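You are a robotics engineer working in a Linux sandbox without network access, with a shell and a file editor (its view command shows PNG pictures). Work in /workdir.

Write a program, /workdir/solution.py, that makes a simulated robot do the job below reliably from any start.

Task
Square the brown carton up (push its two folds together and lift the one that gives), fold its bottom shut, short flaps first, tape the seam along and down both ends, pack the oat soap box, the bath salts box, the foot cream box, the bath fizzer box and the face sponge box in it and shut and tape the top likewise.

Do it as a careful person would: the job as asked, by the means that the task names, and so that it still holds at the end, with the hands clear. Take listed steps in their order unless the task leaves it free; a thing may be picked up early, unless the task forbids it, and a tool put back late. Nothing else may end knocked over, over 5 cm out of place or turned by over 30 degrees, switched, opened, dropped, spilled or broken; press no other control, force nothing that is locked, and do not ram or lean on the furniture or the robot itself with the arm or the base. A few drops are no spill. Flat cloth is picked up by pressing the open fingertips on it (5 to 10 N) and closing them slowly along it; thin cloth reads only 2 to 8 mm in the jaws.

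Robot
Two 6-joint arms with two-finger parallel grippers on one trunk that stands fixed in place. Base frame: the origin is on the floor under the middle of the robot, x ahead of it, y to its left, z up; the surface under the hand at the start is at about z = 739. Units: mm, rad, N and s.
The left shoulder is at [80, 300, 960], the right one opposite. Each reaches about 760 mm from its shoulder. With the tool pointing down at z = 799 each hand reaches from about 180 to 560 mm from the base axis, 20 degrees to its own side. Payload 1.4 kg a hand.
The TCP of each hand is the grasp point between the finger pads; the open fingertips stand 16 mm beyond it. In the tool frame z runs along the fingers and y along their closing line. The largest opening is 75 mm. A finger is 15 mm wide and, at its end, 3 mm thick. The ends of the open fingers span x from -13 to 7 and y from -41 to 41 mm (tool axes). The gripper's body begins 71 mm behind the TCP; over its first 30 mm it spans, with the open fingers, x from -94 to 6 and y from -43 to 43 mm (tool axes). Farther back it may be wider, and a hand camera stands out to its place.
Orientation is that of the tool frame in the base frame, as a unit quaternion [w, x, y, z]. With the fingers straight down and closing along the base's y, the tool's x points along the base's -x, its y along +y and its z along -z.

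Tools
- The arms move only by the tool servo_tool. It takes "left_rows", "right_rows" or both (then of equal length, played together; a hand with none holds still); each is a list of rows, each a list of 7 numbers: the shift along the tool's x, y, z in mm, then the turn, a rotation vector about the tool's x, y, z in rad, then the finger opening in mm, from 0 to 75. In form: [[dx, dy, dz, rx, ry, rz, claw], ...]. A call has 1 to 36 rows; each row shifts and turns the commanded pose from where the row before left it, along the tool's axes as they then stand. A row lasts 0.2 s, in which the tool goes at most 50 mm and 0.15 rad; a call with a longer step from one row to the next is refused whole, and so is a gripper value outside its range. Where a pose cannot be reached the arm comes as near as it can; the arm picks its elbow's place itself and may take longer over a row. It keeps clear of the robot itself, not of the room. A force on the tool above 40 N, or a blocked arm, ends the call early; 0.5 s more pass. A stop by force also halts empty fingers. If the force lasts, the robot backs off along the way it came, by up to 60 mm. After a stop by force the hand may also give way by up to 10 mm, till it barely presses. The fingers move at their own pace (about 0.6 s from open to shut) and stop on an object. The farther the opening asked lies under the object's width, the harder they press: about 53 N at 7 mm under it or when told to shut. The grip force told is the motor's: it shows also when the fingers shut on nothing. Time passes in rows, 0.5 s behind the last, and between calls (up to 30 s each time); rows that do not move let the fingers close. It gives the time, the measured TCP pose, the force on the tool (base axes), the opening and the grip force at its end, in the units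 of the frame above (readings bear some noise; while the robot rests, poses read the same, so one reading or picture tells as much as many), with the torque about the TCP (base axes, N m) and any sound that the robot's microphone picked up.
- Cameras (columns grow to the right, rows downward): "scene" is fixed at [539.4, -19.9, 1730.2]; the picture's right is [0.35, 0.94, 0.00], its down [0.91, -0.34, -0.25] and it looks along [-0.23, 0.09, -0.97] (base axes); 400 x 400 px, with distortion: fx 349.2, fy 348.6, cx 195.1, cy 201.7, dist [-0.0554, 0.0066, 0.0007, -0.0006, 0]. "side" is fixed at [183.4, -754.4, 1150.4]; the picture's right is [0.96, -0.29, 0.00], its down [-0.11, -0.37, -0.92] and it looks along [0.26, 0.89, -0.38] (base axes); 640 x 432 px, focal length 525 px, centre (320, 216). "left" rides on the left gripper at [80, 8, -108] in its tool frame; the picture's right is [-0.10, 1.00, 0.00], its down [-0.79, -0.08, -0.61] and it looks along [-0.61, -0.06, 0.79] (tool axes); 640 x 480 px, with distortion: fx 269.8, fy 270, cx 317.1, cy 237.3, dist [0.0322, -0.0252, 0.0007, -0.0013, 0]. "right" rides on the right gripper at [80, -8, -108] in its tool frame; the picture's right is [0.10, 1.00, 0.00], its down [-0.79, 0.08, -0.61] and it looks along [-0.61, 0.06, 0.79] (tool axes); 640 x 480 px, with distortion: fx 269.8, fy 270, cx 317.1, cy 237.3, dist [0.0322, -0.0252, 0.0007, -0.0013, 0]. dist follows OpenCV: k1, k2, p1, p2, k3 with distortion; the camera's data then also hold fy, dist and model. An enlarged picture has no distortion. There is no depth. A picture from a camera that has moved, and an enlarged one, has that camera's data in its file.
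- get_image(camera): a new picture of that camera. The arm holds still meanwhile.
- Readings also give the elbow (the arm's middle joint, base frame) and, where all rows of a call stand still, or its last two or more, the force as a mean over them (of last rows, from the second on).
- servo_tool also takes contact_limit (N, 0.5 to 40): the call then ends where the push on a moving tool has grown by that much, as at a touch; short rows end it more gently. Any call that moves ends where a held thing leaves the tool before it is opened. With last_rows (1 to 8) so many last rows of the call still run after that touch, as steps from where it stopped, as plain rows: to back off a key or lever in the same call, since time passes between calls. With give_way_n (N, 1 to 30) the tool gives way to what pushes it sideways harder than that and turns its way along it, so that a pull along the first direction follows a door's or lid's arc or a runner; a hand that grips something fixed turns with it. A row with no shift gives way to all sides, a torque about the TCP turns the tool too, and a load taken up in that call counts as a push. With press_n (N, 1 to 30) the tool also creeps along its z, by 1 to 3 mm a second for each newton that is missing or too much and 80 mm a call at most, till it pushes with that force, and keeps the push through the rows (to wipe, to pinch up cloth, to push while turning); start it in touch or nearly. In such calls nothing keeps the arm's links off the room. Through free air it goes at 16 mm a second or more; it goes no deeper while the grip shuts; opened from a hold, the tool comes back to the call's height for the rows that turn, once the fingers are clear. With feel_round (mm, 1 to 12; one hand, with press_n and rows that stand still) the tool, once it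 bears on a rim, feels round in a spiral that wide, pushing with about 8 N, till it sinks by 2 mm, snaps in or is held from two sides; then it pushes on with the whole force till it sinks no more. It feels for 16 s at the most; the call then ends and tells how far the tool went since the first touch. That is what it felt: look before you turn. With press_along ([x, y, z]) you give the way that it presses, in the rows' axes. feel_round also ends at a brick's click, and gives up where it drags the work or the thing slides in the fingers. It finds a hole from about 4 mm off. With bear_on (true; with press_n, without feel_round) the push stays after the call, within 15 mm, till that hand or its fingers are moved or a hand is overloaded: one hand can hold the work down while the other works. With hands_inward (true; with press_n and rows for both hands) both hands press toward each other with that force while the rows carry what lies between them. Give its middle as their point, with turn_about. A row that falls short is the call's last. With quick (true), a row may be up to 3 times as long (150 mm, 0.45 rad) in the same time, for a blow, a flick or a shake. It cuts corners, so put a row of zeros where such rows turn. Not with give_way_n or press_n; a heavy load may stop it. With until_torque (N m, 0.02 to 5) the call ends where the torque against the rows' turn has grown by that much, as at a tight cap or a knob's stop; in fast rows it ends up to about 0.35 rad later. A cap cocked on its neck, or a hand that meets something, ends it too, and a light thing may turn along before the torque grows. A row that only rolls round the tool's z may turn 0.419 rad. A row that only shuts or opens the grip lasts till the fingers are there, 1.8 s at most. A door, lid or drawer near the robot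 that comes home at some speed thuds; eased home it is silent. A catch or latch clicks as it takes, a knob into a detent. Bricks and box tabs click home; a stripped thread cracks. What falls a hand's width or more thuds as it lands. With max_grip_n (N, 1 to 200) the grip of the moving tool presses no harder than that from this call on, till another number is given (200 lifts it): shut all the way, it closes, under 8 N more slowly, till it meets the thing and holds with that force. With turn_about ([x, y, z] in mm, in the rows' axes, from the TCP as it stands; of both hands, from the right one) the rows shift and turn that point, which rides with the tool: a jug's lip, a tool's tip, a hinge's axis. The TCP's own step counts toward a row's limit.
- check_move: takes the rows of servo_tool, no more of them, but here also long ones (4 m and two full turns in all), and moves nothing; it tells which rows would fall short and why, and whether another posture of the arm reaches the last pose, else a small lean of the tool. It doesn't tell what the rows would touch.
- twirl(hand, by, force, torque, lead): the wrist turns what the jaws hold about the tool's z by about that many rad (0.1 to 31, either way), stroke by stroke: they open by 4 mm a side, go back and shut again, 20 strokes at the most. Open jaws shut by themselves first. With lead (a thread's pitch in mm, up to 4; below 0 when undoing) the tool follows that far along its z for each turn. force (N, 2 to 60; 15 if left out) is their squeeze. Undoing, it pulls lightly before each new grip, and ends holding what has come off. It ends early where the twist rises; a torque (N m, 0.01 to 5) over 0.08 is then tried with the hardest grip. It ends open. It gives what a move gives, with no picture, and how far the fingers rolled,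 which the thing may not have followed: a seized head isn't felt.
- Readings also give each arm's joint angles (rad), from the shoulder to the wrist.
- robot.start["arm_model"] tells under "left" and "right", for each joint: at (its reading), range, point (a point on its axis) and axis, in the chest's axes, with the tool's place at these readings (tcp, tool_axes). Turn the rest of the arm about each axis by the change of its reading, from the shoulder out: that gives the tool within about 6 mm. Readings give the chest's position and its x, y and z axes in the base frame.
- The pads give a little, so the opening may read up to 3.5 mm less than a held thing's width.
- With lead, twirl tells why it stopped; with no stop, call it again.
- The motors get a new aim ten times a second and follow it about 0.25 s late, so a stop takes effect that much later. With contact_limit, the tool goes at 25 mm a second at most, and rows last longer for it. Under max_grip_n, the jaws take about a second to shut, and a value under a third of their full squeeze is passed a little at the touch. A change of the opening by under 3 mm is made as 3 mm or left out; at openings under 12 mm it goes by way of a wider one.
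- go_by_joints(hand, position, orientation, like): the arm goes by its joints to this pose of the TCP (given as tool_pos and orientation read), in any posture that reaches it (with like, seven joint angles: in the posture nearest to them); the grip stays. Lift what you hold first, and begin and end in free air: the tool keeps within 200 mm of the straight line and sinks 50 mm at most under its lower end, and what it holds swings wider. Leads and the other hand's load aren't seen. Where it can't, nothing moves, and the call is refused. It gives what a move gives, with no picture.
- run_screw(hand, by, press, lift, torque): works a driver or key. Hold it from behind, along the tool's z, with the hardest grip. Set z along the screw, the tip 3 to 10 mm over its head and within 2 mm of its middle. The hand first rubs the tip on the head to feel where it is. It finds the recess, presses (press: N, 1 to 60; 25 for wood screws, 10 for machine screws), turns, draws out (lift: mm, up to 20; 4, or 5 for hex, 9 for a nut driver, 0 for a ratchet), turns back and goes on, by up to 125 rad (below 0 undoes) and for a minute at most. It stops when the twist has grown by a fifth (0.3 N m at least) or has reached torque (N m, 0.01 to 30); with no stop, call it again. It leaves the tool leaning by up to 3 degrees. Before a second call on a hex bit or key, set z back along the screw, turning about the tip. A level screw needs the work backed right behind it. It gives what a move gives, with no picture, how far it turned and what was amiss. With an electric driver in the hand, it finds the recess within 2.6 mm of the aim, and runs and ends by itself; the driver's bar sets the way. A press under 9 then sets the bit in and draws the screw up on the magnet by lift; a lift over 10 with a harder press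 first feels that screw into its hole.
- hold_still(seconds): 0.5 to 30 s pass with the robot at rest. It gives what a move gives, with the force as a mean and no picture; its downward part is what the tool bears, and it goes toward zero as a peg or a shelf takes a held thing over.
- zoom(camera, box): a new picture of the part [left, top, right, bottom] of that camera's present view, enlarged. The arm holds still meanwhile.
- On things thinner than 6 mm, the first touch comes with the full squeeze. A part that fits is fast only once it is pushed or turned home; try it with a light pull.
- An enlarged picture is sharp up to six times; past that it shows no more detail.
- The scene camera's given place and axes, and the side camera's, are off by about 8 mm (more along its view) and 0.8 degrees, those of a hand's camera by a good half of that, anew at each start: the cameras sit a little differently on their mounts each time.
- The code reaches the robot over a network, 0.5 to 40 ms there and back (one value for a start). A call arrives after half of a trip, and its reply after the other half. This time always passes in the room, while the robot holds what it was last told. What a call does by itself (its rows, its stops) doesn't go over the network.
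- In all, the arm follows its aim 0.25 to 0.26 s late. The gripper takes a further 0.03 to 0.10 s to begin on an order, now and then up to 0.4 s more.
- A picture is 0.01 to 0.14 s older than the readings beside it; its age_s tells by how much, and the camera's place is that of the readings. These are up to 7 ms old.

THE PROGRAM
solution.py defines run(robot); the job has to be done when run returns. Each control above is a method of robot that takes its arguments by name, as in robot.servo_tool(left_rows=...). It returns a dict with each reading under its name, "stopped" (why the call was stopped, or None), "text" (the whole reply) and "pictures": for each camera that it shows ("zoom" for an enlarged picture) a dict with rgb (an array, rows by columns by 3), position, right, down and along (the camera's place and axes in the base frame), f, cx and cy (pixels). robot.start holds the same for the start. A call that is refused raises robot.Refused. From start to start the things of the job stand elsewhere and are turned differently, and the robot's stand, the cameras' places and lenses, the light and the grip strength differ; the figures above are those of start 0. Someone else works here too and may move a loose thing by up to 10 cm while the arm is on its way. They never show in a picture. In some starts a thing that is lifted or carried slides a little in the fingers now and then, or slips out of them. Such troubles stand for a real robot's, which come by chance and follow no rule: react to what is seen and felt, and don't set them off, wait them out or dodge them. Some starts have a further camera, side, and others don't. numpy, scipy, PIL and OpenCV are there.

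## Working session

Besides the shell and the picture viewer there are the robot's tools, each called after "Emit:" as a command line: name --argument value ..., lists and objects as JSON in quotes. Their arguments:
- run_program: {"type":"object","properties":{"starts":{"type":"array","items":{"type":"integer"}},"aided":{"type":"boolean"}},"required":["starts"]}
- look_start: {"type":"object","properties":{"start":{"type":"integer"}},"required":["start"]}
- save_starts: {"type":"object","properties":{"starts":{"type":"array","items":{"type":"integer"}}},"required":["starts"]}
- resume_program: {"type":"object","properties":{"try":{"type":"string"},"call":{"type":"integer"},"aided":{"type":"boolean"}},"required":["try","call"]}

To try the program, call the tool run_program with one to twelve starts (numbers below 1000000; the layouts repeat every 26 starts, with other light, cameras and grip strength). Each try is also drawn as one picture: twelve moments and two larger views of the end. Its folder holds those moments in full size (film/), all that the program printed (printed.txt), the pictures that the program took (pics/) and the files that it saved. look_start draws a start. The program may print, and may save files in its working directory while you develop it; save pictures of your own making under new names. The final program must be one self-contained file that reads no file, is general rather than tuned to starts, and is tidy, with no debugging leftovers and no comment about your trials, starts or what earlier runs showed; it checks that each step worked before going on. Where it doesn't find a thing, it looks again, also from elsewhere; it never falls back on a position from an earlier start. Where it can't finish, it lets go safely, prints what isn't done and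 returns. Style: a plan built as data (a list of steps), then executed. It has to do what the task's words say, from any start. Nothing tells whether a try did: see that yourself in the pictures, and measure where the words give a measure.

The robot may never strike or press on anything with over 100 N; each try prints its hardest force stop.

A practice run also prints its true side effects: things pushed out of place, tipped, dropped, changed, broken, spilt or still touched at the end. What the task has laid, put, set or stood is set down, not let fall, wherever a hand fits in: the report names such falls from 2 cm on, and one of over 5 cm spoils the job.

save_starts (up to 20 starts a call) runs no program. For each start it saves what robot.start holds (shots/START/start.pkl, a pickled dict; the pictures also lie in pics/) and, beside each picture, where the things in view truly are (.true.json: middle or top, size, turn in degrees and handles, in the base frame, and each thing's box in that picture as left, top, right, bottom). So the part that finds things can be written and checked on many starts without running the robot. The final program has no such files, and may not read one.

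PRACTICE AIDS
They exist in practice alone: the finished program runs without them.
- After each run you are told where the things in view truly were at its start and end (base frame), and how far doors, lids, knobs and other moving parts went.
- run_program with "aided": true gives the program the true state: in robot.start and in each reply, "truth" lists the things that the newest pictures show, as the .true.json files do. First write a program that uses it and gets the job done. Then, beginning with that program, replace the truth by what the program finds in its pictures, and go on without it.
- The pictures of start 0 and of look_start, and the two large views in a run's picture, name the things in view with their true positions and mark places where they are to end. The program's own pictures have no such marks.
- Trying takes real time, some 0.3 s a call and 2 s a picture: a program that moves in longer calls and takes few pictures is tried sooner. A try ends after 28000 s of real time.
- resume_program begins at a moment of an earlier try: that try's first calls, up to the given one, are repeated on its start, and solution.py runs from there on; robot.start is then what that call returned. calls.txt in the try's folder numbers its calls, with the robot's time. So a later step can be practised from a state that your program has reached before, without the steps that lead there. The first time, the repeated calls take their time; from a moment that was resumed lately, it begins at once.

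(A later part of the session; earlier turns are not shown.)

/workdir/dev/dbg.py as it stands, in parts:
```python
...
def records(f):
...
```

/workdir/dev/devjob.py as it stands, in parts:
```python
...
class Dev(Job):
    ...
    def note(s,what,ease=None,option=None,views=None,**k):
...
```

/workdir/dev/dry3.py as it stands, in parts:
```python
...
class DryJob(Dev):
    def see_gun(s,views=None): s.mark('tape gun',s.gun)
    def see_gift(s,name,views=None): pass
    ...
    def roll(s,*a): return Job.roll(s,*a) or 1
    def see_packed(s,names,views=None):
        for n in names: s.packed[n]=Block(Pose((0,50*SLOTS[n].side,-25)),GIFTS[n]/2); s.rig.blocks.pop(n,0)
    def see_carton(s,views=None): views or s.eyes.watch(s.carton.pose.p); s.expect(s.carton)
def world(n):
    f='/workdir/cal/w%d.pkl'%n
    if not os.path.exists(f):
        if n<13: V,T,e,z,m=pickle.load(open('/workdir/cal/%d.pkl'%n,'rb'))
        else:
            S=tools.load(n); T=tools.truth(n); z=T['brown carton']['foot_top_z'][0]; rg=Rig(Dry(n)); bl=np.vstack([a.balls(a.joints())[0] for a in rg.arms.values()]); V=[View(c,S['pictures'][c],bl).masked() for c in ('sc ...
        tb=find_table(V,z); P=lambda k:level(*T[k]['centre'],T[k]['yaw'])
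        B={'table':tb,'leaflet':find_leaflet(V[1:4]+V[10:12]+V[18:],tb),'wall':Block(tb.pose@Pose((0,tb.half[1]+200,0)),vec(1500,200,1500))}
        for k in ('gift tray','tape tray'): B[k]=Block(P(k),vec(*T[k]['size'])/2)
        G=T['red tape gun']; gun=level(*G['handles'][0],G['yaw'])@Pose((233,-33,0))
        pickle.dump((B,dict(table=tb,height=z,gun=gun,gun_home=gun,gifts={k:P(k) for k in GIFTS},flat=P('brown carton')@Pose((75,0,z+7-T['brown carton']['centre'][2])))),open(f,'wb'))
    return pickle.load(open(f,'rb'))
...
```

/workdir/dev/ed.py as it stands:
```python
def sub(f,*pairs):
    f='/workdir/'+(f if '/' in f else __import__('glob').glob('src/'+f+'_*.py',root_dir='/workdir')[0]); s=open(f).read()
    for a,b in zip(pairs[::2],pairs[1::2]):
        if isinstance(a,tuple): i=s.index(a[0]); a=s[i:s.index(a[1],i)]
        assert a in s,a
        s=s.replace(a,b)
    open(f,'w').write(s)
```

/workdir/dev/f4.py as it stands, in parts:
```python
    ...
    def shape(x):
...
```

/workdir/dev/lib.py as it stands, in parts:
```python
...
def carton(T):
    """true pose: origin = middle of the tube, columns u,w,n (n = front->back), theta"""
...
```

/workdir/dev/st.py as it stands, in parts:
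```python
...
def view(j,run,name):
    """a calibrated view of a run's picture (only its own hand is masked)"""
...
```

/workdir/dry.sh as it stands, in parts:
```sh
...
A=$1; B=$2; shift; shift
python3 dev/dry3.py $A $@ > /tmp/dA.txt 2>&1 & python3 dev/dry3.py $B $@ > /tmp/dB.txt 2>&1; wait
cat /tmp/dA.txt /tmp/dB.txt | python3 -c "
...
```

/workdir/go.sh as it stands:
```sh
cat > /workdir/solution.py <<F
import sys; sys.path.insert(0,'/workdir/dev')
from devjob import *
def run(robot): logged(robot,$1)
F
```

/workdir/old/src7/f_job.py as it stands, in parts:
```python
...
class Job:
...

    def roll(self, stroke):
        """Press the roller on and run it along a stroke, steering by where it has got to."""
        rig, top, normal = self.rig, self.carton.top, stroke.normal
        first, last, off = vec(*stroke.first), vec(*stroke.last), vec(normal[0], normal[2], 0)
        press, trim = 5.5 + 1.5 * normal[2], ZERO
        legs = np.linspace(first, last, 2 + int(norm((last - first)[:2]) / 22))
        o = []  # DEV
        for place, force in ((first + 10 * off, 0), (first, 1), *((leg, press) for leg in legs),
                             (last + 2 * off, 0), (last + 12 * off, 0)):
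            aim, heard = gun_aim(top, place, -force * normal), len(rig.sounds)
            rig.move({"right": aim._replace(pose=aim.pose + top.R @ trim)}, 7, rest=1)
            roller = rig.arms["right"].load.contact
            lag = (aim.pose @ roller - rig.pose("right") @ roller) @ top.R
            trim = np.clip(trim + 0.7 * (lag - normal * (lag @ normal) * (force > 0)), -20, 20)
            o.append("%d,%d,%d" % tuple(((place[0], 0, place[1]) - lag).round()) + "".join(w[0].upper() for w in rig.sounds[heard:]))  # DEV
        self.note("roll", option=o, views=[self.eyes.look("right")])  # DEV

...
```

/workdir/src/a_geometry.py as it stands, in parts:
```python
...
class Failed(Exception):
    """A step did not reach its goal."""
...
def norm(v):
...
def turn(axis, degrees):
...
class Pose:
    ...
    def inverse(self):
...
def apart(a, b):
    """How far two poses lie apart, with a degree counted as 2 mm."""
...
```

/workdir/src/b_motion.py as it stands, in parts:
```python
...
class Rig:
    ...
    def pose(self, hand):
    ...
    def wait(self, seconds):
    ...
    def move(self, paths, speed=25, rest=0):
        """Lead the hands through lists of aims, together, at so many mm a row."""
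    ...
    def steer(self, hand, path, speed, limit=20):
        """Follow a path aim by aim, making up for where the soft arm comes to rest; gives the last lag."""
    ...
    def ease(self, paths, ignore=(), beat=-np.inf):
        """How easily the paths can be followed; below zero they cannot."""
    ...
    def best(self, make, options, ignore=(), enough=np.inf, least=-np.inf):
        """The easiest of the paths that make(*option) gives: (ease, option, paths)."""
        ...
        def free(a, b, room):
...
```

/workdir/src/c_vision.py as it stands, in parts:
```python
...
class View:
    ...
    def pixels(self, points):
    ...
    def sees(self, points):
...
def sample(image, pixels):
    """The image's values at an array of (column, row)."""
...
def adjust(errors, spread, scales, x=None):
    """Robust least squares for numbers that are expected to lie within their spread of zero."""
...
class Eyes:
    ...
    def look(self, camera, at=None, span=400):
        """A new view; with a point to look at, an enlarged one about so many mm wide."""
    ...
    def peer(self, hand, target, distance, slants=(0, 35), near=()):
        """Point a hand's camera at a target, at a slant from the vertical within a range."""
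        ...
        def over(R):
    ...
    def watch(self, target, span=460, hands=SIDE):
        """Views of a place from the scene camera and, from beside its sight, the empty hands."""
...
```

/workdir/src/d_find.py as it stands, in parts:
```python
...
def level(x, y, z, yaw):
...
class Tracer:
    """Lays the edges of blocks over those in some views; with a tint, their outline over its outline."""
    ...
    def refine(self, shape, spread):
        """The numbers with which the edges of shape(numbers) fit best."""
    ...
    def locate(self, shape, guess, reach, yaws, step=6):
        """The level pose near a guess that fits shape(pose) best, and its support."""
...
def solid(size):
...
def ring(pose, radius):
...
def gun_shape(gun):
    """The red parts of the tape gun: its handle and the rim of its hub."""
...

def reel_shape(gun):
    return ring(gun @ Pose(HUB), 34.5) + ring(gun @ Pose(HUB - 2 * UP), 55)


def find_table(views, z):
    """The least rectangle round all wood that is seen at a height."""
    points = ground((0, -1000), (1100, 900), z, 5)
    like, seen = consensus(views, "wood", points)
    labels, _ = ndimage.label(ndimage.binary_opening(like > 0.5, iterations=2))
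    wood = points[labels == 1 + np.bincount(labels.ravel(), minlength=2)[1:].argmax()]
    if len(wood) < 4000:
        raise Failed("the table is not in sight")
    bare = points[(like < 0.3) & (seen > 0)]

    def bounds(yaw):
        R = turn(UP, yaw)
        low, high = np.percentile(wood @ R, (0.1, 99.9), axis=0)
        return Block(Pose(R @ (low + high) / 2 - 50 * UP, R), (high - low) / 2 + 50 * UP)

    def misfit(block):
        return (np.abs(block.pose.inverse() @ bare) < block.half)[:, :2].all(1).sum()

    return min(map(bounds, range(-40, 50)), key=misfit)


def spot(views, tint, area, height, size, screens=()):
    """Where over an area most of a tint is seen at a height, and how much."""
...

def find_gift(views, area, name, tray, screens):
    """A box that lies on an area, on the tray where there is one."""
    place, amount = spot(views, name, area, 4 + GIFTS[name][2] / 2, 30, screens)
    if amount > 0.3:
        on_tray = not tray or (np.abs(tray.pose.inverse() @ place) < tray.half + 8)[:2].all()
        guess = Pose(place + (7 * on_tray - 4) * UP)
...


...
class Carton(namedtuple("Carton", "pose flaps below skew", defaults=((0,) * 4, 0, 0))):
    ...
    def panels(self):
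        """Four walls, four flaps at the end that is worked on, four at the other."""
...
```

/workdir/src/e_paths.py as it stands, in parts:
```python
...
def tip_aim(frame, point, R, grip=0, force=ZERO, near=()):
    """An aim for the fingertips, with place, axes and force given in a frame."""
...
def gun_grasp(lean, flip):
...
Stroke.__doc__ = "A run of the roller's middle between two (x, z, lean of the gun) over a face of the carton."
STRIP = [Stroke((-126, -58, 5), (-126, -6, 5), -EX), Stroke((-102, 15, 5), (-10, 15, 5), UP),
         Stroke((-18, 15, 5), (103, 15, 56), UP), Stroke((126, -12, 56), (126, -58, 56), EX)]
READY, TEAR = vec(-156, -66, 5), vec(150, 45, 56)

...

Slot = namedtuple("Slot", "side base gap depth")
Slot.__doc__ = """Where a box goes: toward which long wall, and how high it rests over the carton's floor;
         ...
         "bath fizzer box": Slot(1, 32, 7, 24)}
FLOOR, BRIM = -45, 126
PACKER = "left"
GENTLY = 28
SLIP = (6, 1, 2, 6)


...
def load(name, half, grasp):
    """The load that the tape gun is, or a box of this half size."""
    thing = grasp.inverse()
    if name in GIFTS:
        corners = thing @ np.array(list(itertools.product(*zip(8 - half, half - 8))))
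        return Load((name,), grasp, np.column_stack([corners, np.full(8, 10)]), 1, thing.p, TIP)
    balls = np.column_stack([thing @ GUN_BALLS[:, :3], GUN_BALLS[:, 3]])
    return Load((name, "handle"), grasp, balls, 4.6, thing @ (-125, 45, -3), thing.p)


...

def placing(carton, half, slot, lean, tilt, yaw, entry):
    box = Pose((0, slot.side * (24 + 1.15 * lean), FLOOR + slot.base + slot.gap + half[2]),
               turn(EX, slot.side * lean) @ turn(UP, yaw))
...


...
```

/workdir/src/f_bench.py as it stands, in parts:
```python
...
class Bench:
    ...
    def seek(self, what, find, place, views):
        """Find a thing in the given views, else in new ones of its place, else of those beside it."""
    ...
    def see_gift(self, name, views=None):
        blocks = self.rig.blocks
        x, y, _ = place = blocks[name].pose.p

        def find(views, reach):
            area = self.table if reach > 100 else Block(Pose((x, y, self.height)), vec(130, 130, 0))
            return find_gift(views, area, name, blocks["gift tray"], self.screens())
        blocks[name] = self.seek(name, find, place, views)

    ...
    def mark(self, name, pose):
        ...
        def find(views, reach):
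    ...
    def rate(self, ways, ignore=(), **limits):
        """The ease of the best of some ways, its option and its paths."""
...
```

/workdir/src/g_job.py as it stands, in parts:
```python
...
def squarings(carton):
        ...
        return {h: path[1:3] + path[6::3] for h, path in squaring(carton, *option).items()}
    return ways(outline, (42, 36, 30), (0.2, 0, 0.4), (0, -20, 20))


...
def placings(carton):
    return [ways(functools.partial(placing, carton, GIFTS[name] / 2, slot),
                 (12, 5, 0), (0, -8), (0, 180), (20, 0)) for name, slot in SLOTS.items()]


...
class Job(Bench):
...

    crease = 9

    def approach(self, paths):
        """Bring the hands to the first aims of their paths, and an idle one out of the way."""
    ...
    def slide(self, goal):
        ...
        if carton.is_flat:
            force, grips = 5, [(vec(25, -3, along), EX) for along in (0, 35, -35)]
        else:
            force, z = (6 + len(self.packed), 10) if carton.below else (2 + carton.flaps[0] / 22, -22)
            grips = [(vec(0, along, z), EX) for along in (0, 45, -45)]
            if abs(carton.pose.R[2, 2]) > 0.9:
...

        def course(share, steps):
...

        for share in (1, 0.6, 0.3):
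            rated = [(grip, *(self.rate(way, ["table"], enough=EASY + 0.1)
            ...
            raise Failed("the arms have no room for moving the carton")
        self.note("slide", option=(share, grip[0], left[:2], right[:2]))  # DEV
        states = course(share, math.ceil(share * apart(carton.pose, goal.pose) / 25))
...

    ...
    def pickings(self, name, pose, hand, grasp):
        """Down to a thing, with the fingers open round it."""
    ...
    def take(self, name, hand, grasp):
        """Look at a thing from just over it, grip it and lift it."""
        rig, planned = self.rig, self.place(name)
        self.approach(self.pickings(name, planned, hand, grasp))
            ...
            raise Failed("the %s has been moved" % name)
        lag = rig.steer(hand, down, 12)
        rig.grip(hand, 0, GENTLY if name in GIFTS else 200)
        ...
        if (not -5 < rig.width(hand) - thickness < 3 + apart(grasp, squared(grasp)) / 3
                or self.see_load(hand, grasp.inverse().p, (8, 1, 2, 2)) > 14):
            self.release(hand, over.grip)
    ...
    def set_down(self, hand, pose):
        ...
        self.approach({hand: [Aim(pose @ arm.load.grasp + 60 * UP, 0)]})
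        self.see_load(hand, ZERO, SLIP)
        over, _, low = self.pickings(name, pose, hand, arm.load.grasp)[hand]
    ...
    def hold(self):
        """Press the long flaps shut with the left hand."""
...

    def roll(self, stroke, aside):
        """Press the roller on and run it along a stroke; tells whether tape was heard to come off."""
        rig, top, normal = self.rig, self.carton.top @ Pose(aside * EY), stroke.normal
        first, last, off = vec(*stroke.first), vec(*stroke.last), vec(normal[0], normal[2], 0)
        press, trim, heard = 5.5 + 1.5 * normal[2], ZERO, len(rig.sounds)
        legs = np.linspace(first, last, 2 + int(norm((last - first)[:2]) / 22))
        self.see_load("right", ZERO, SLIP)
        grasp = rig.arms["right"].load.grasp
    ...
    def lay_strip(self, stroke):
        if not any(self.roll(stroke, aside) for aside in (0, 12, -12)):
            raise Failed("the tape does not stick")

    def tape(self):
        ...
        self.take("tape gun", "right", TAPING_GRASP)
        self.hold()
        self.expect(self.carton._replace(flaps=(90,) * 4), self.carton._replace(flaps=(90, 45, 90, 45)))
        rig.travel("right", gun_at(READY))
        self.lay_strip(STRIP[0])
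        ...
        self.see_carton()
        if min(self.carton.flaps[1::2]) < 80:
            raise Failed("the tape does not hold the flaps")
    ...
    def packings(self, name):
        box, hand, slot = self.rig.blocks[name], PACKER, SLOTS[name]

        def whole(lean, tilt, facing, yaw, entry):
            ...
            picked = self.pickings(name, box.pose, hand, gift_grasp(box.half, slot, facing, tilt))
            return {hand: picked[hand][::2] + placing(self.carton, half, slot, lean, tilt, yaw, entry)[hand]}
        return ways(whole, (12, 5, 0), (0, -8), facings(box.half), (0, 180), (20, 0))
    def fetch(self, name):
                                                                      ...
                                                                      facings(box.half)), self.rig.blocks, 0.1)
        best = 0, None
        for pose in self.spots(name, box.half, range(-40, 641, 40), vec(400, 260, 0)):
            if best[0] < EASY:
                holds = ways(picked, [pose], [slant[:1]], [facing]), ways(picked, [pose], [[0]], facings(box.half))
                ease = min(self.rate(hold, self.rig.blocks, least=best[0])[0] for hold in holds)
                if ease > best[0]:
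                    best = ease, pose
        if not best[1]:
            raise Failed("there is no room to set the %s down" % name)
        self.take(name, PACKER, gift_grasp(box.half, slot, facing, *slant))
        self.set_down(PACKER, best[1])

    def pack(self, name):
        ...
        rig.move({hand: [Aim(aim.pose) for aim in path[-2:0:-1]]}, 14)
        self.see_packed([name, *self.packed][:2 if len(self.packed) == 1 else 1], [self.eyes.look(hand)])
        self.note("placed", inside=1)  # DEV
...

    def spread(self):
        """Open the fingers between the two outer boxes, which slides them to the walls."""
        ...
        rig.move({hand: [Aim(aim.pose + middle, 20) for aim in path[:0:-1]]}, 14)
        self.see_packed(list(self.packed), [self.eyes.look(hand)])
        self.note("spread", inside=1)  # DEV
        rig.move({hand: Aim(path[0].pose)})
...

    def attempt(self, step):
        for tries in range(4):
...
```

```bash
cd /workdir; cat > /tmp/e.py <<'E'
import sys; sys.path.insert(0,'/workdir/dev')
from ed import sub
sub('d',
'''[Block(pose @ level(0, 0, 0, a) @ Pose(radius * EX), radius / 7 * EY) for a in range(0, 360, 18)]''',
'''[Block(pose @ level(0, 0, 0, a) @ Pose(radius * EX), radius / 8 * EY) for a in range(0, 360, 15)]''',
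'''    return ring(gun @ Pose(HUB), 34.5) + ring(gun @ Pose(HUB - 2 * UP), 55)''',
'''    """The inner and the outer rim of the gun's roll of tape."""
    return [side for radius in (36.8, 54) for side in ring(gun @ Pose(HUB - 1.5 * UP), radius)]''',
'''    def refine(self, shape, spread):
        """The numbers with which the edges of shape(numbers) fit best."""
        x = np.zeros(len(spread))
        for reach in (20, 12, 6, 4, 3) if self.tint else (8, 6, 4, 3):''',
'''    def refine(self, shape, spread, fine=False):
        """The numbers with which the edges of shape(numbers) fit best."""
        x = np.zeros(len(spread))
        for reach in ((20, 12, 6, 4, 3) if self.tint else (8, 6, 4, 3)) + (2, 1.4, 1, 0.7, 0.7) * fine:''',
'''    wood = points[labels == 1 + np.bincount(labels.ravel(), minlength=2)[1:].argmax()]
''','''    areas = np.bincount(labels[labels > 0], minlength=1)
    wood = points[areas[labels] > areas.max() / 8]
''',
('def find_gun(','def find_tray'),
'''def find_gun(views, table, guess=None):
    """The tape gun, near a guess or anywhere on the table."""
    if guess:
        rough, reach, yaws, least = guess @ Pose(HUB), 36, range(-15, 16, 3), 0.4
    else:
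        place, amount = spot(views, "tape gun", table, 35 + HUB[2], 55)
        rough, reach, yaws, least = Pose(place), 12, range(-180, 180, 3), 0.25 if amount > 0.4 else 1
    hub, support = Tracer(views, "tape gun").locate(lambda hub: gun_shape(hub @ Pose(-HUB)), rough, reach, yaws)
    find_gun.support = support  # DEV
    return hub @ Pose(-HUB) if support > least else None


''',
'''range(-15, 106, 5))), key=merit)''','''range(-15, 96, 5))), key=merit)''')
sub('f',
'''        self.mark("tape gun", self.seek("tape gun", lambda views, _: find_gun(views, self.table),
                                        self.gun @ HUB, views))
''','''        def find(views, reach):
            return find_gun(views, self.table, self.gun if self.gun_home and reach < 100 else None)
        self.mark("tape gun", self.seek("tape gun", find, self.gun @ HUB, views))
''',
'''shape(tool @ held(x)), spread)''','''shape(tool @ held(x)), spread, fine=not tint)''',
'''        overhang = 45 if carton.below else 20 * carton.is_flat
''','''        overhang = 45 if carton.below else 0 if carton.is_upright else 55
''')
sub('e',
'''        grip = 0 if s > 0 else round(crease / sin(lean) - 4) if carton.is_flat else 44
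''','''        wide = crease / sin(lean) - 4 if carton.is_flat else np.interp(max(angle, start), (35, 50, 90), (34, 39, 56))
        grip = round(wide) * (s < 0)
''',
'''    once it has opened, the right fingers straddle the fold.''','''    once it has opened, the right fingers straddle the fold and open with it.''',
'''np.interp(angle, (30, 60), (50, 55)) * out''','''np.interp(angle, (30, 60), (47, 55)) * out''',
'''np.interp(angle, (0, 30), (36, 26)) * back''','''np.interp(angle, (0, 15), (27, 31)) * back''',
'''        path.append(tip_aim(carton.top, point + 4 * normal, R, 0, -normal * np.clip(angle / 5, 0, 6), near))
''','''        force = normal * np.clip(angle / 4.5, 0, 6) + UP * np.interp(angle, (0, 15, 45, 90), (0, 5, 4, 0))
        path.append(tip_aim(carton.top, point + 4 * normal, R, 0, -force, near))
''',
'''    for angle in (-10, 0, 15, 30, 45, 60, 80, 100, 120, 140):
''','''    begun = carton.flaps[1 - s] if carton.flaps[1 - s] > 25 else -30
    for angle in np.maximum((-10, 0, 15, 30, 45, 60, 80, 100, 120, 140), begun + 20):
''')
E
python3 /tmp/e.py; cat > /tmp/t.py <<'E'
import sys; sys.path.insert(0,'/workdir/dev')
from st import *
for run in ('083_start16','083_start1','083_start13'):
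  V=records('/workdir/runs/%s/views.pkl'%run); print(run,2*find_table(V[0][1],V[0][4]).half); last=''
  for k,(w,vs,T,c,h,B,P) in enumerate(V):
    if w=='tape gun' and 'red tape gun' in T and k>1:
        G=T['red tape gun']; g=level(*G['handles'][0][:2],h+35,G['yaw'])@Pose((233,-33,0)); o=[]
        for d in ((10,-10,0,5),(70,50,0,0),(0,-80,0,0)):
            f=find_gun(vs,B['table'],g@level(*d)); o+=['%.2f'%find_gun.support,f and (g.inverse()@(f@HANDLE)-HANDLE).round()[:2]]
        if k%3==2: print(k,len(vs),*o)
    if w=='load' and vs[0].camera=='right':
        tool=P['right']; G=T['red tape gun']
        if last=='tape gun':
            grasp=min([TAPING_GRASP,gun_grasp(0,1),gun_grasp(30,1)],key=lambda g:norm(tool@g.inverse()@vec(-140,50,0)-G['centre'])); 
        pivot,spread=ZERO,(6,1.5,1.5,6)
        held=lambda x:Pose(pivot + x[:3], turn(EY, x[3])) @ Pose(-pivot) @ grasp.inverse()
        x=Tracer(vs).refine(lambda x:reel_shape(tool@held(x)),spread,True); grasp=held(x*(1,0,1,1)).inverse(); g=(tool@grasp.inverse()).inverse()
        a,b=g@vec(*G['handles'][0])-(-233,33,0),g@vec(*G['centre'])-(-140,50,0); print('   ',k,x.round(1),'roller err',(b+(b-a)*1.5).round())
    last=w
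E
python3 /tmp/t.py
```

```text
083_start16 [ 789.5 1210.1  100. ]
    20 [-3.6  0.7 -1.  -0.1] roller err [-1. -2.  2.]
    21 [-1.5 -0.6 -0.9  0.2] roller err [-1. -2. -1.]
23 1 0.73 [-1.  3.] 0.51 [60.  4.] 0.16 None
29 1 0.75 [-1.  3.] 0.45 [51.  5.] 0.14 None
    31 [ 2.   0.3  0.4 -0.2] roller err [ 0.  0. 12.]
    32 [-0.6  0.5  0.6 -6.3] roller err [ 1. -0. 18.]
    33 [0.3 0.1 0.2 0.4] roller err [ 1. -1. 17.]
    34 [-0.1  0.1  0.2  0.3] roller err [ 0. -2. 16.]
    35 [0.5 0.1 0.2 0.3] roller err [ 2. -3. 16.]
    36 [-0.3 -0.3  0.2  0.2] roller err [ 0. -0. 16.]
    37 [0.2 0.4 0.2 0. ] roller err [-0. -3. 16.]
    38 [ 3.6  0.9  0.1 -0.9] roller err [ 0. -4. 17.]
    39 [ 0.1  0.2 -0.   0.9] roller err [ 1. -2. 15.]
    40 [0.3 0.5 0.  0. ] roller err [ 1. -0. 13.]
    42 [ 0.  -0.3  0.2  0.3] roller err [ 0.  0. 13.]
47 1 0.75 [1. 2.] 0.45 [50.  4.] 0.15 None
083_start1 [ 780.9 1209.8  100. ]
    17 [-2.2  0.1 -0.5  1.7] roller err [1. 1. 4.]
    18 [-4.6  0.2 -0.3  3.1] roller err [-5.  2. 11.]
20 1 0.79 [ 1. -0.] 0.38 None 0.12 None
    22 [ 4.   0.2  0.2 -0.2] roller err [-3. -1. -1.]
    23 [-0.1 -0.8  0.4 -0.4] roller err [-1. -3. -2.]
    24 [ 0.2 -1.3  0.1  0.2] roller err [-1.  0. -4.]
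    25 [-0.1 -0.6  0.3  0.1] roller err [-1. -1. -2.]
    26 [ 0.  -1.   0.5  0.4] roller err [-3.  1. -4.]
    27 [ 0.4 -0.4  0.3  0.6] roller err [ -3.   1. -10.]
32 3 0.66 [ 3. -3.] 0.12 None 0.28 None
    35 [ 4.4 -0.2 -0.1 -0.1] roller err [-3.  1. -2.]
    36 [-0.  -0.8  0.4 -0. ] roller err [-1. -2. -4.]
    37 [ 0.3 -1.6  0.3  0.2] roller err [ 1. -1. -6.]
    38 [ 0.2 -1.1  0.5  0.5] roller err [-1. -1. -7.]
    39 [ 0.2 -1.   0.4  0.3] roller err [-5. -1. -6.]
    40 [ 0.2 -0.3  0.3  0.4] roller err [ -3.   2. -11.]
41 1 0.78 [ 0. -0.] 0.51 [68.  1.] 0.11 None
    112 [3.2 0.5 0.4 0.9] roller err [-4. -0. -7.]
    113 [-0.1 -0.6  0.5  0. ] roller err [-1. -3. -6.]
    114 [-0.4 -1.2  0.4  0. ] roller err [ 1.  0. -7.]
    115 [ 0.9 -1.   0.2  0.9] roller err [ -1.  -1. -11.]
    116 [-0.6 -1.   0.5 -0.1] roller err [-2. -0. -9.]
    117 [ 0.9 -0.1  0.   0.8] roller err [ -4.   1. -14.]
    121 [-4.5  0.  -0.6  2.3] roller err [-5. -2.  5.]
    122 [-2.8  1.3 -0.7  1.7] roller err [-8. -2.  7.]
083_start13 [ 801. 1213.  100.]
23 1 0.81 [7. 1.] 0.26 None 0.09 None
    24 [ 1.4 -0.8  0.3 -2.9] roller err [-4. -1. -8.]
    25 [ 2.1  0.2 -0.1 -0.9] roller err [ -0.  -2. -19.]
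26 1 0.65 [-6.  0.] 0.27 None 0.24 None
29 1 0.67 [ 1. -4.] 0.13 None 0.14 None
32 3 0.59 [ 1. -2.] 0.13 None 0.12 None
38 1 0.70 [-1.  1.] 0.41 [52.  2.] 0.14 None
```

```bash
cd /workdir; cat > /tmp/e.py <<'E'
import sys; sys.path.insert(0,'/workdir/dev')
from ed import sub
sub('d',
('def reel_shape','def find_table'),
'''def fit_reel(view, gun, spread):
    """The numbers with which the dark ring round the hub of gun(numbers) fits a close view."""
    x, radius = np.zeros(len(spread)), 36.7
    spokes = np.arange(25, 49, 0.1)[:, None, None] * [turn(UP, a) @ EX for a in range(0, 360, 3)]

    def face(x):
        return gun(x) @ Pose(HUB - 1.2 * UP)

    for _ in range(2):
        points = face(x) @ spokes
        red = np.log(sample(np.float32(view.rgb[..., 0]), view.pixels(points)) + 6)
        dark = ndimage.gaussian_filter1d(red, 7, 0, order=2) * ndimage.minimum_filter1d(view.sees(points), 30, 0)
        rays = (points[dark.argmax(0), range(dark.shape[1])] - view.pose.p)[dark.max(0) > 0.006]

        def errors(x):
            eye, way = face(x).inverse() @ view.pose.p, rays @ face(x).R
            return norm(eye - way * eye[2] / way[:, 2:]) - radius

        fit = adjust(errors, vec(*spread), (8, 4, 2, 1, 0.5, 0.3, 0.3), x)
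        if (np.abs(errors(fit)) < 0.4).sum() > 20:
            x = fit
    return x


''',
'''radius / 8 * EY) for a in range(0, 360, 15)]''','''radius / 7 * EY) for a in range(0, 360, 18)]''',
'''spread, fine=False):''','''spread):''',
'''((20, 12, 6, 4, 3) if self.tint else (8, 6, 4, 3)) + (2, 1.4, 1, 0.7, 0.7) * fine:''','''(20, 12, 6, 4, 3) if self.tint else (8, 6, 4, 3):''',
'''36, range(-15, 16, 3), 0.4''','''36, range(-15, 16, 3), 0.55''')
E
python3 /tmp/e.py; cat > /tmp/t.py <<'E'
import sys; sys.path.insert(0,'/workdir/dev')
from st import *
for run in ('083_start16','083_start1','083_start13',*[os.path.basename(f) for f in glob.glob('runs/07[67]_start4')]):
  V=records('/workdir/runs/%s/views.pkl'%run); last=''; print('\n',run); grasp=TAPING_GRASP
  for k,v in enumerate(V):
    if len(v)<7: continue
    (w,vs,T,c,h,B,P)=v
    if w=='load' and vs[0].camera=='right' and 'red tape gun' in T:
        tool=P['right']; G=T['red tape gun']; vs[0].free[:]=1e9
        if last=='tape gun':
            grasp=min([TAPING_GRASP,gun_grasp(0,1),gun_grasp(30,1)],key=lambda g:norm(tool@g.inverse()@vec(-140,50,0)-G['centre'])); print()
        pivot,spread=ZERO,(6,1.5,0,6)
        held=lambda x:Pose(pivot + x[:3], turn(EY, x[3])) @ Pose(-pivot) @ grasp.inverse()
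        x=fit_reel(vs[0],lambda x:tool@held(x),spread); grasp=held(x*(1,0,1,1)).inverse(); g=(tool@grasp.inverse()).inverse()
        a,b=g@vec(*G['handles'][0])-(-233,33,0),g@vec(*G['centre'])-(-140,50,0); print('%d: %.1f %.1f e%d'%(k,x[0],x[3],(b+(b-a)*1.5)[2].round()),end=' | ')
    last=w
E
python3 /tmp/t.py
```

```text
 083_start16

20: 0.0 0.0 e3 | 21: 0.0 0.0 e1 | 
31: 3.8 2.5 e2 | 32: -0.5 -5.4 e5 | 33: 0.3 0.2 e4 | 34: -0.2 -0.2 e4 | 35: 0.5 0.2 e4 | 36: -0.4 -0.3 e6 | 37: 0.4 0.3 e4 | 38: 3.2 -1.4 e8 | 39: 0.1 0.4 e8 | 40: 0.2 -0.0 e5 | 42: -0.4 0.0 e6 | 
 083_start1

17: 0.0 0.0 e-2 | 18: 0.0 0.0 e-6 | 
22: 4.9 1.0 e-6 | 23: 0.2 -0.2 e-7 | 24: -0.1 -0.2 e-8 | 25: 0.1 0.0 e-6 | 26: 0.3 0.2 e-8 | 27: 0.1 0.2 e-13 | 
35: 5.7 1.6 e-7 | 36: 0.1 -0.1 e-10 | 37: 0.4 0.1 e-12 | 38: 0.0 -0.1 e-11 | 39: 0.3 0.1 e-9 | 40: -0.1 -0.1 e-13 | 
112: 4.0 1.5 e-9 | 113: 0.0 -0.1 e-8 | 114: -0.4 -0.1 e-9 | 115: 0.6 0.3 e-11 | 116: -0.3 0.1 e-11 | 117: 0.5 0.2 e-13 | 
121: 0.0 0.0 e-3 | 122: 0.0 0.0 e-6 | 
 083_start13

24: 0.0 0.0 e2 | 25: 0.0 0.0 e-7 | 
 077_start4

8: 4.5 1.6 e-6 | 9: 0.4 -0.1 e-4 | 10: -0.1 -0.1 e0 | 11: 0.2 0.2 e-3 | 12: 0.0 0.2 e-4 | 13: -0.0 -0.4 e-7 | 
18: 0.0 0.0 e-2 | 19: 0.0 0.0 e-5 | 
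 076_start4
```

```bash
cd /workdir; cat > /tmp/e.py <<'E'
import sys; sys.path.insert(0,'/workdir/dev')
from ed import sub
sub('d',
('def find_gift(','def find_gun('),
'''def find_gift(views, area, name, sizes, tray, screens):
    """A box that lies on an area, on the tray where there is one; the first of its sizes is the likeliest."""
    place, amount = spot(views, name, area, 4 + sizes[0][2] / 2, 30, screens)
    on_tray = not tray or (np.abs(tray.pose.inverse() @ place) < tray.half + 8)[:2].all()
    found, least = None, 0.25
    for size in sizes if amount > 0.3 else ():
        guess = Pose(place + (7 * on_tray - 4 + (size - sizes[0])[2] / 2) * UP)
        pose, support = Tracer(views, name, screens).locate(solid(size), guess, 60, range(0, 180, 10))
        find_gift.support = support  # DEV
        if support > least:
            found, least = Block(pose, size / 2), support + 0.04
    return found


''')
sub('f',
'''        x, y, _ = place = blocks[name].pose.p
''','''        x, y, _ = place = blocks[name].pose.p
        sizes = [np.roll(2 * blocks[name].half, k) for k in range(1 if views else 3)]
''',
'''find_gift(views, area, name, blocks["gift tray"]''','''find_gift(views, area, name, sizes, blocks["gift tray"]''',
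('    def see_packed(','    def see_carton('),
'''    def see_packed(self, name, box, views):
        """Note where a box lies in the carton's frame, if its edges show near where it should."""
        frame, walls = self.carton.pose, self.carton.panels()[:8]
        pose, support = Tracer(views, None, walls).locate(solid(2 * box.half), frame @ box.pose, 24, range(-12, 13, 4), 4)
        self.note(name, views=views, found=pose, option=support)  # DEV
        if support < 0.45:
            raise Failed("the %s does not show in the carton" % name)
        self.packed[name] = box._replace(pose=frame.inverse() @ pose)
        self.rig.blocks.pop(name, None)

    def see_lost(self, name):
        """Look for a box in the carton, and else beside it."""
        carton, sizes = self.carton, [np.roll(GIFTS[name], k) for k in range(3)]
        self.eyes.peer(PACKER, carton.pose.p, 380, (0, 25))
        views = [self.eyes.look(PACKER), *self.eyes.watch(carton.pose.p)]
        floor = Block(carton.pose @ Pose((FLOOR + self.base(name) - 7) * UP), vec(100, 65, 0))
        box = find_gift(views, floor, name, sizes, None, carton.panels()[:8])
        self.note(name, views=views, found=box)  # DEV
        if box:
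            self.packed[name] = box._replace(pose=carton.pose.inverse() @ box.pose)
            self.rig.blocks.pop(name, None)
        else:
            self.see_gift(name)

    def base(self, name):
        """How high over the carton's floor a box is to rest."""
        under = self.packed.get(SLOTS[name].under)
        return 2 * under.half[2] if under else 0

    def see_load(self, hand, pivot=ZERO, swing=6):
        """Measure how a load has shifted in the fingers, and swung about a point of the tool's frame."""
        arm, tool = self.rig.arms[hand], self.rig.pose(hand)
        name, view = arm.load.names[0], self.eyes.look(hand)
        view.free[:] = np.inf
        half = self.rig.blocks[name].half

        def held(x):
            return tool @ Pose(pivot + x[:3], turn(EY, x[3])) @ Pose(-pivot) @ arm.load.grasp.inverse()

        if name in GIFTS:
            x = Tracer([view], name).refine(lambda x: [Block(held(x), half)], (7, 1, 2, swing))
        else:
            x = fit_reel(view, held, (7, 1.5, 0, swing))
        arm.load = load(name, half, held(x * (1, 0, 1, 1)).inverse() @ tool)
        self.note("load", option=tuple(x.round(1)), views=[view])  # DEV
        return norm(x[:3])

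''')
sub('e',
('Slot = namedtuple','FLOOR, BRIM'),
'''Slot = namedtuple("Slot", "side under gap depth")
Slot.__doc__ = """Where a box goes: toward which long wall, and on which other box;
how far over that it is let go, and how far down its sides the fingers reach."""
SLOTS = {"bath salts box": Slot(-1, None, 10, 26), "oat soap box": Slot(1, None, 12, 21),
         "foot cream box": Slot(0, None, 14, 16), "face sponge box": Slot(-1, "bath salts box", 7, 19),
         "bath fizzer box": Slot(1, "oat soap box", 7, 24)}
''',
'SLIP = (6, 1, 2, 6)\n','',
'def placing(carton, half, slot, lean','def placing(carton, half, slot, base, lean','FLOOR + slot.base + slot.gap','FLOOR + base + slot.gap',
'Stroke((-126, -58, 5)','Stroke((-126, -48, 5)','(126, -58, 56), EX)','(126, -48, 56), EX)','vec(-156, -66, 5)','vec(-156, -54, 5)')
sub('g',
'''(42, 36, 30), (0.2, 0, 0.4), (0, -20, 20))''','''(42, 36, 30), (0.2, 0, 0.4, 0.55), (0, -20, 20))''',
'''functools.partial(placing, carton, GIFTS[name] / 2, slot),''','''functools.partial(placing, carton, GIFTS[name] / 2, slot, 35 * bool(slot.under)),''',
'''(6 + len(self.packed), 10)''','''(6 + len(self.packed) / 2, 10)''',
'''for along in (0, 45, -45)]''','''for along in (0, 35, -35)]''',
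('        for share in (1, 0.6, 0.3):','        self.note("slide"'),
'''        best = 0, None
        for share, grip in itertools.product((1, 0.6, 0.3), grips):
            rated = [self.rate(way, ["table"], enough=0.35, least=best[0] / share)
                     for way in leadings(course(share, 4), *grip, force)]
            merit = share * min(rated[0][0], rated[1][0], 0.35 - norm(grip[0]) / 600)
            if merit > best[0] + 0.001:
                best = merit, (share, grip, *rated)
        if not best[1]:
            raise Failed("the arms have no room for moving the carton")
        share, grip, left, right = best[1]
''',
('        rig, planned = self.rig, self.place(name)','        lag = rig.steer(hand, down, 12)'),
'''        rig, moved = self.rig, np.inf
        for _ in range(7):
            before, half = self.place(name), rig.blocks[name].half
            over, *down = self.pickings(name, before, hand, grasp)[hand]
            if rig.ease({hand: [over, *down]}, (*rig.blocks, "other arm")) < -0.2:
                raise Failed("the %s has been moved out of the hand's reach" % name)
            if apart(over.pose, rig.arms[hand].aim.pose) > 30:
                self.approach({hand: [over]})
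            if moved < 4:
                break
            rig.wait(0.5)
            seen = self.see(name, [self.eyes.look(hand)])
            turns = range(0, 360, 90 if half[0] == half[1] else 180) if name in GIFTS else [0]
            self.mark(name, min((seen @ level(0, 0, 0, yaw) for yaw in turns), key=lambda pose: apart(pose, before)))
            moved = norm(seen.p - before.p)
''',
'''or self.see_load(hand, grasp.inverse().p, (8, 1, 2, 2)) > 14):''','''or self.see_load(hand, *(grasp.inverse().p, 2) * (name in GIFTS)) > 14):''',
'self.see_load(hand, ZERO, SLIP)','self.see_load(hand)','self.see_load("right", ZERO, SLIP)','self.see_load("right")',
'''    def roll(self, stroke, aside):''','''    def roll(self, stroke):''','Pose(aside * EY), stroke.normal','Pose(self.aside * EY), stroke.normal',
'''        if not any(self.roll(stroke, aside) for aside in (0, 12, -12)):
            raise Failed("the tape does not stick")
''','''        for self.aside in self.aside + vec(0, -16, 16):
            if self.roll(stroke):
                return
        raise Failed("the tape does not stick")
''',
'''        self.hold()
''','''        self.hold()
        self.aside = 0
''',
'''legs = np.linspace(first, last, 2 + int(norm((last - first)[:2]) / 22))''','''legs = np.linspace(first, last, 2 + int(norm((last - first)[:2]) / 22 + 0.5))''',
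'''flaps[1::2]) < 80:''','''flaps[1::2]) < 62:''',
'''    crease = 9
''','''    crease, aside = 9, 0
''',
'''placing(self.carton, half, slot, lean, tilt, yaw, entry)[hand]}''','''placing(self.carton, half, slot, base, lean, tilt, yaw, entry)[hand]}''',
'''        box, hand, slot = self.rig.blocks[name], PACKER, SLOTS[name]
''','''        box, hand, slot, base = self.rig.blocks[name], PACKER, SLOTS[name], self.base(name)
''',
('        self.see_packed([name, *self.packed]','    def spread('),
'''        half = np.abs(turn(UP, facing) @ rig.blocks[name].half).round(1)
        place = vec(0, 32 * SLOTS[name].side, FLOOR + self.base(name) + half[2])
        self.see_packed(name, Block(Pose(place), half), [self.eyes.look(hand)])
        self.note("placed", inside=1)  # DEV
        rig.move({hand: Aim(path[0].pose)})

''',
'''        self.see_packed(list(self.packed), [self.eyes.look(hand)])
''','''        views = [self.eyes.look(hand)]
        for name, (pose, half) in self.packed.items():
            self.see_packed(name, Block(Pose((pose.p[0], 44 * SLOTS[name].side, pose.p[2])), half), views)
''',
('''                if name in GIFTS:
                    self.eyes.peer(''','''    def attempt('''),
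'''                if name in GIFTS:
                    self.see_lost(name)
                else:
                    self.see_gun()

''')
sub('dev/dry3.py',('    def see_packed(','    def see_carton'),'''    def see_packed(s,n,box,views=None): s.packed[n]=Block(Pose((0,50*SLOTS[n].side,-25)),GIFTS[n]/2); s.rig.blocks.pop(n,0)
''',
'''    if not os.path.exists(f):
''','''    if not os.path.exists(f) and n>12:
        d=pickle.loads(records(sorted(glob.glob('/workdir/runs/*_start%d/state3.pkl'%n))[-1])[1][1]); B=d['rig'].blocks
        V=records(sorted(glob.glob('/workdir/runs/*_start%d/views.pkl'%n))[-1])[0]; B['table']=d['table']=tb=find_table(V[1],d['height']); B['wall']=Block(tb.pose@Pose((0,tb.half[1]+200,0)),vec(1500,200,1500))
        pickle.dump((B,dict(table=tb,height=d['height'],gun=d['gun'],gun_home=d['gun'],gifts={k:B[k].pose for k in GIFTS},flat=d['carton'].flat)),open(f,'wb'))
    if not os.path.exists(f):
''')
E
python3 /tmp/e.py
sh dry.sh 17,10 13,16; grep -E "##|==|station|squar|short fl|slide|moving" /tmp/dA.txt | cut -c1-90 | head -60
```

```text
slides 0 
##### 17 [2] ! ('right', 567, 283, 238, 109) margin -0.00 []; [2] ! ('left', 567, 283, 240, 112) margin 0.66 ['gift tray']; [4] the short flaps 0.01 ((0 30) (40 -30)); [6] moving the tape gun -0.15 None; [6] tape the bottom seam along and down both ends: the arms have no room for moving the tape gun; slides 3 
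##### 10 [6] moving the tape gun -0.04 (688,-116/59 30 1); [17] moving the tape gun -0.04 (688,-116/59 15 1); slides 12 
##### 13 slides 10 
##### 16 ##### 17
== 1 push the carton's folds (0 s, #1)
  station -0.05 (483 75.6 113 96.1) cpu5
  slide  (1 [25. -3. 35.] (0.748 (10 0)) (0.313 (40 0))) cpu5
  station 0.05 (483 75.6 113 0) cpu9
  squaring 0.05 (30 0.4 -20) cpu9
== 2 square the carton up (57 s, #32)
  squaring 0.04 (30 0.4 20) cpu10
== 3 stand it with its (102 s, #48)
  station 0.01 (453 145 113 0) cpu20
== 4 fold the short bottom (122 s, #60)
  station 0.01 (453 145 113 0) cpu30
  the short flaps 0.01 ((0 30) (40 -30)) cpu30
== 5 fold the long bottom (164 s, #72)
  station -0.03 (513 54.5 153 188) cpu41
  slide  (0.6 [  0.  35. -22.] (0.272 (10 45)) (0.254 (55 55))) cpu42
  station 0.02 (504 70.5 153 57) cpu48
  slide  (1 [ 60.   0. -22.] (0.252 (40 45)) (0.496 (10 45))) cpu48
  station 0.11 (504 70.5 153 0) cpu50
== 6 tape the bottom seam (281 s, #123)
  station 0.11 (504 70.5 153 0) cpu52
  moving the tape gun -0.15 None cpu53
tape the bottom seam along and down both ends: the arms have no room for moving the tape g
##### 10
== 1 push the carton's folds (0 s, #1)
  station 0.14 (453 126 108 113) cpu3
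  slide  (1 [25. -3. 35.] (0.727 (10 0)) (0.443 (40 0))) cpu4
  station 0.25 (453 126 108 0) cpu4
  squaring 0.23 (30 0.2 -20) cpu4
== 2 square the carton up (62 s, #33)
  squaring 0.20 (30 0.4 -20) cpu4
== 3 stand it with its (107 s, #49)
  station 0.14 (370 157 84 120) cpu14
== 4 fold the short bottom (126 s, #60)
  station 0.25 (370 157 84 0) cpu14
  the short flaps 0.26 ((15 0) (30 0)) cpu15
== 5 fold the long bottom (163 s, #72)
  station 0.09 (490 47.1 152 299) cpu25
  slide  (0.6 [  0.  35. -22.] (0.271 (10 45)) (0.23 (40 30))) cpu26
  station -0.04 (532 51.1 149 146) cpu36
  slide  (0.6 [  0.  35. -22.] (0.273 (10 45)) (0.177 (55 55))) cpu36
  station 0.05 (481 37.1 159 73.5) cpu41
  slide  (1 [  0.   0. -22.] (0.245 (55 55)) (0.498 (10 45))) cpu41
  station 0.14 (481 37.1 159 0) cpu42
== 6 tape the bottom seam (301 s, #142)
  station 0.14 (481 37.1 159 0) cpu43
  moving the tape gun -0.04 (688,-116/59 30 1) cpu44
== 7 turn the carton over (444 s, #230)
  station 0.13 (436 37.1 111 141) cpu50
  slide  (0.6 [60.  0. 10.] (0.258 (40 45)) (0.576 (10 45))) cpu51
  station 0.16 (439 37.1 110 55) cpu52
  slide  (1 [ 0.  0. 10.] (0.369 (10 45)) (0.323 (55 55))) cpu52
  station 0.25 (439 37.1 110 0) cpu53
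  station 0.12 (481 68.6 114 163) cpu54
  slide  (1 [ 0.  0. 10.] (0.403 (10 45)) (0.273 (55 45))) cpu55
  station 0.25 (481 68.6 114 0) cpu55
== 8 bring it within reach (568 s, #310)
  station 0.13 (512 154 86.4 151) cpu58
  slide  (1 [ 0. 35. 10.] (0.598 (25 45)) (0.195 (55 30))) cpu59
  station 0.25 (512 154 86.4 0) cpu59
```

```bash
cd /workdir; sh go.sh "0,None,3"; cat solution.py; tail -5 /tmp/dB.txt
```

```text
import sys; sys.path.insert(0,'/workdir/dev')
from devjob import *
def run(robot): logged(robot,0,None,3)
  roll  (126,0,-12 126,0,-24 126,0,-36 126,0,-48 128,0,-48 138,0,-48) cpu87
  cut  () cpu87
== 18 put the tape gun (1084 s, #596)
  moving the tape gun 0.51 (558,-437/-4 0 1) cpu88
  grip  ([ 0. -0.  0.] 22 0.1) cpu88
```

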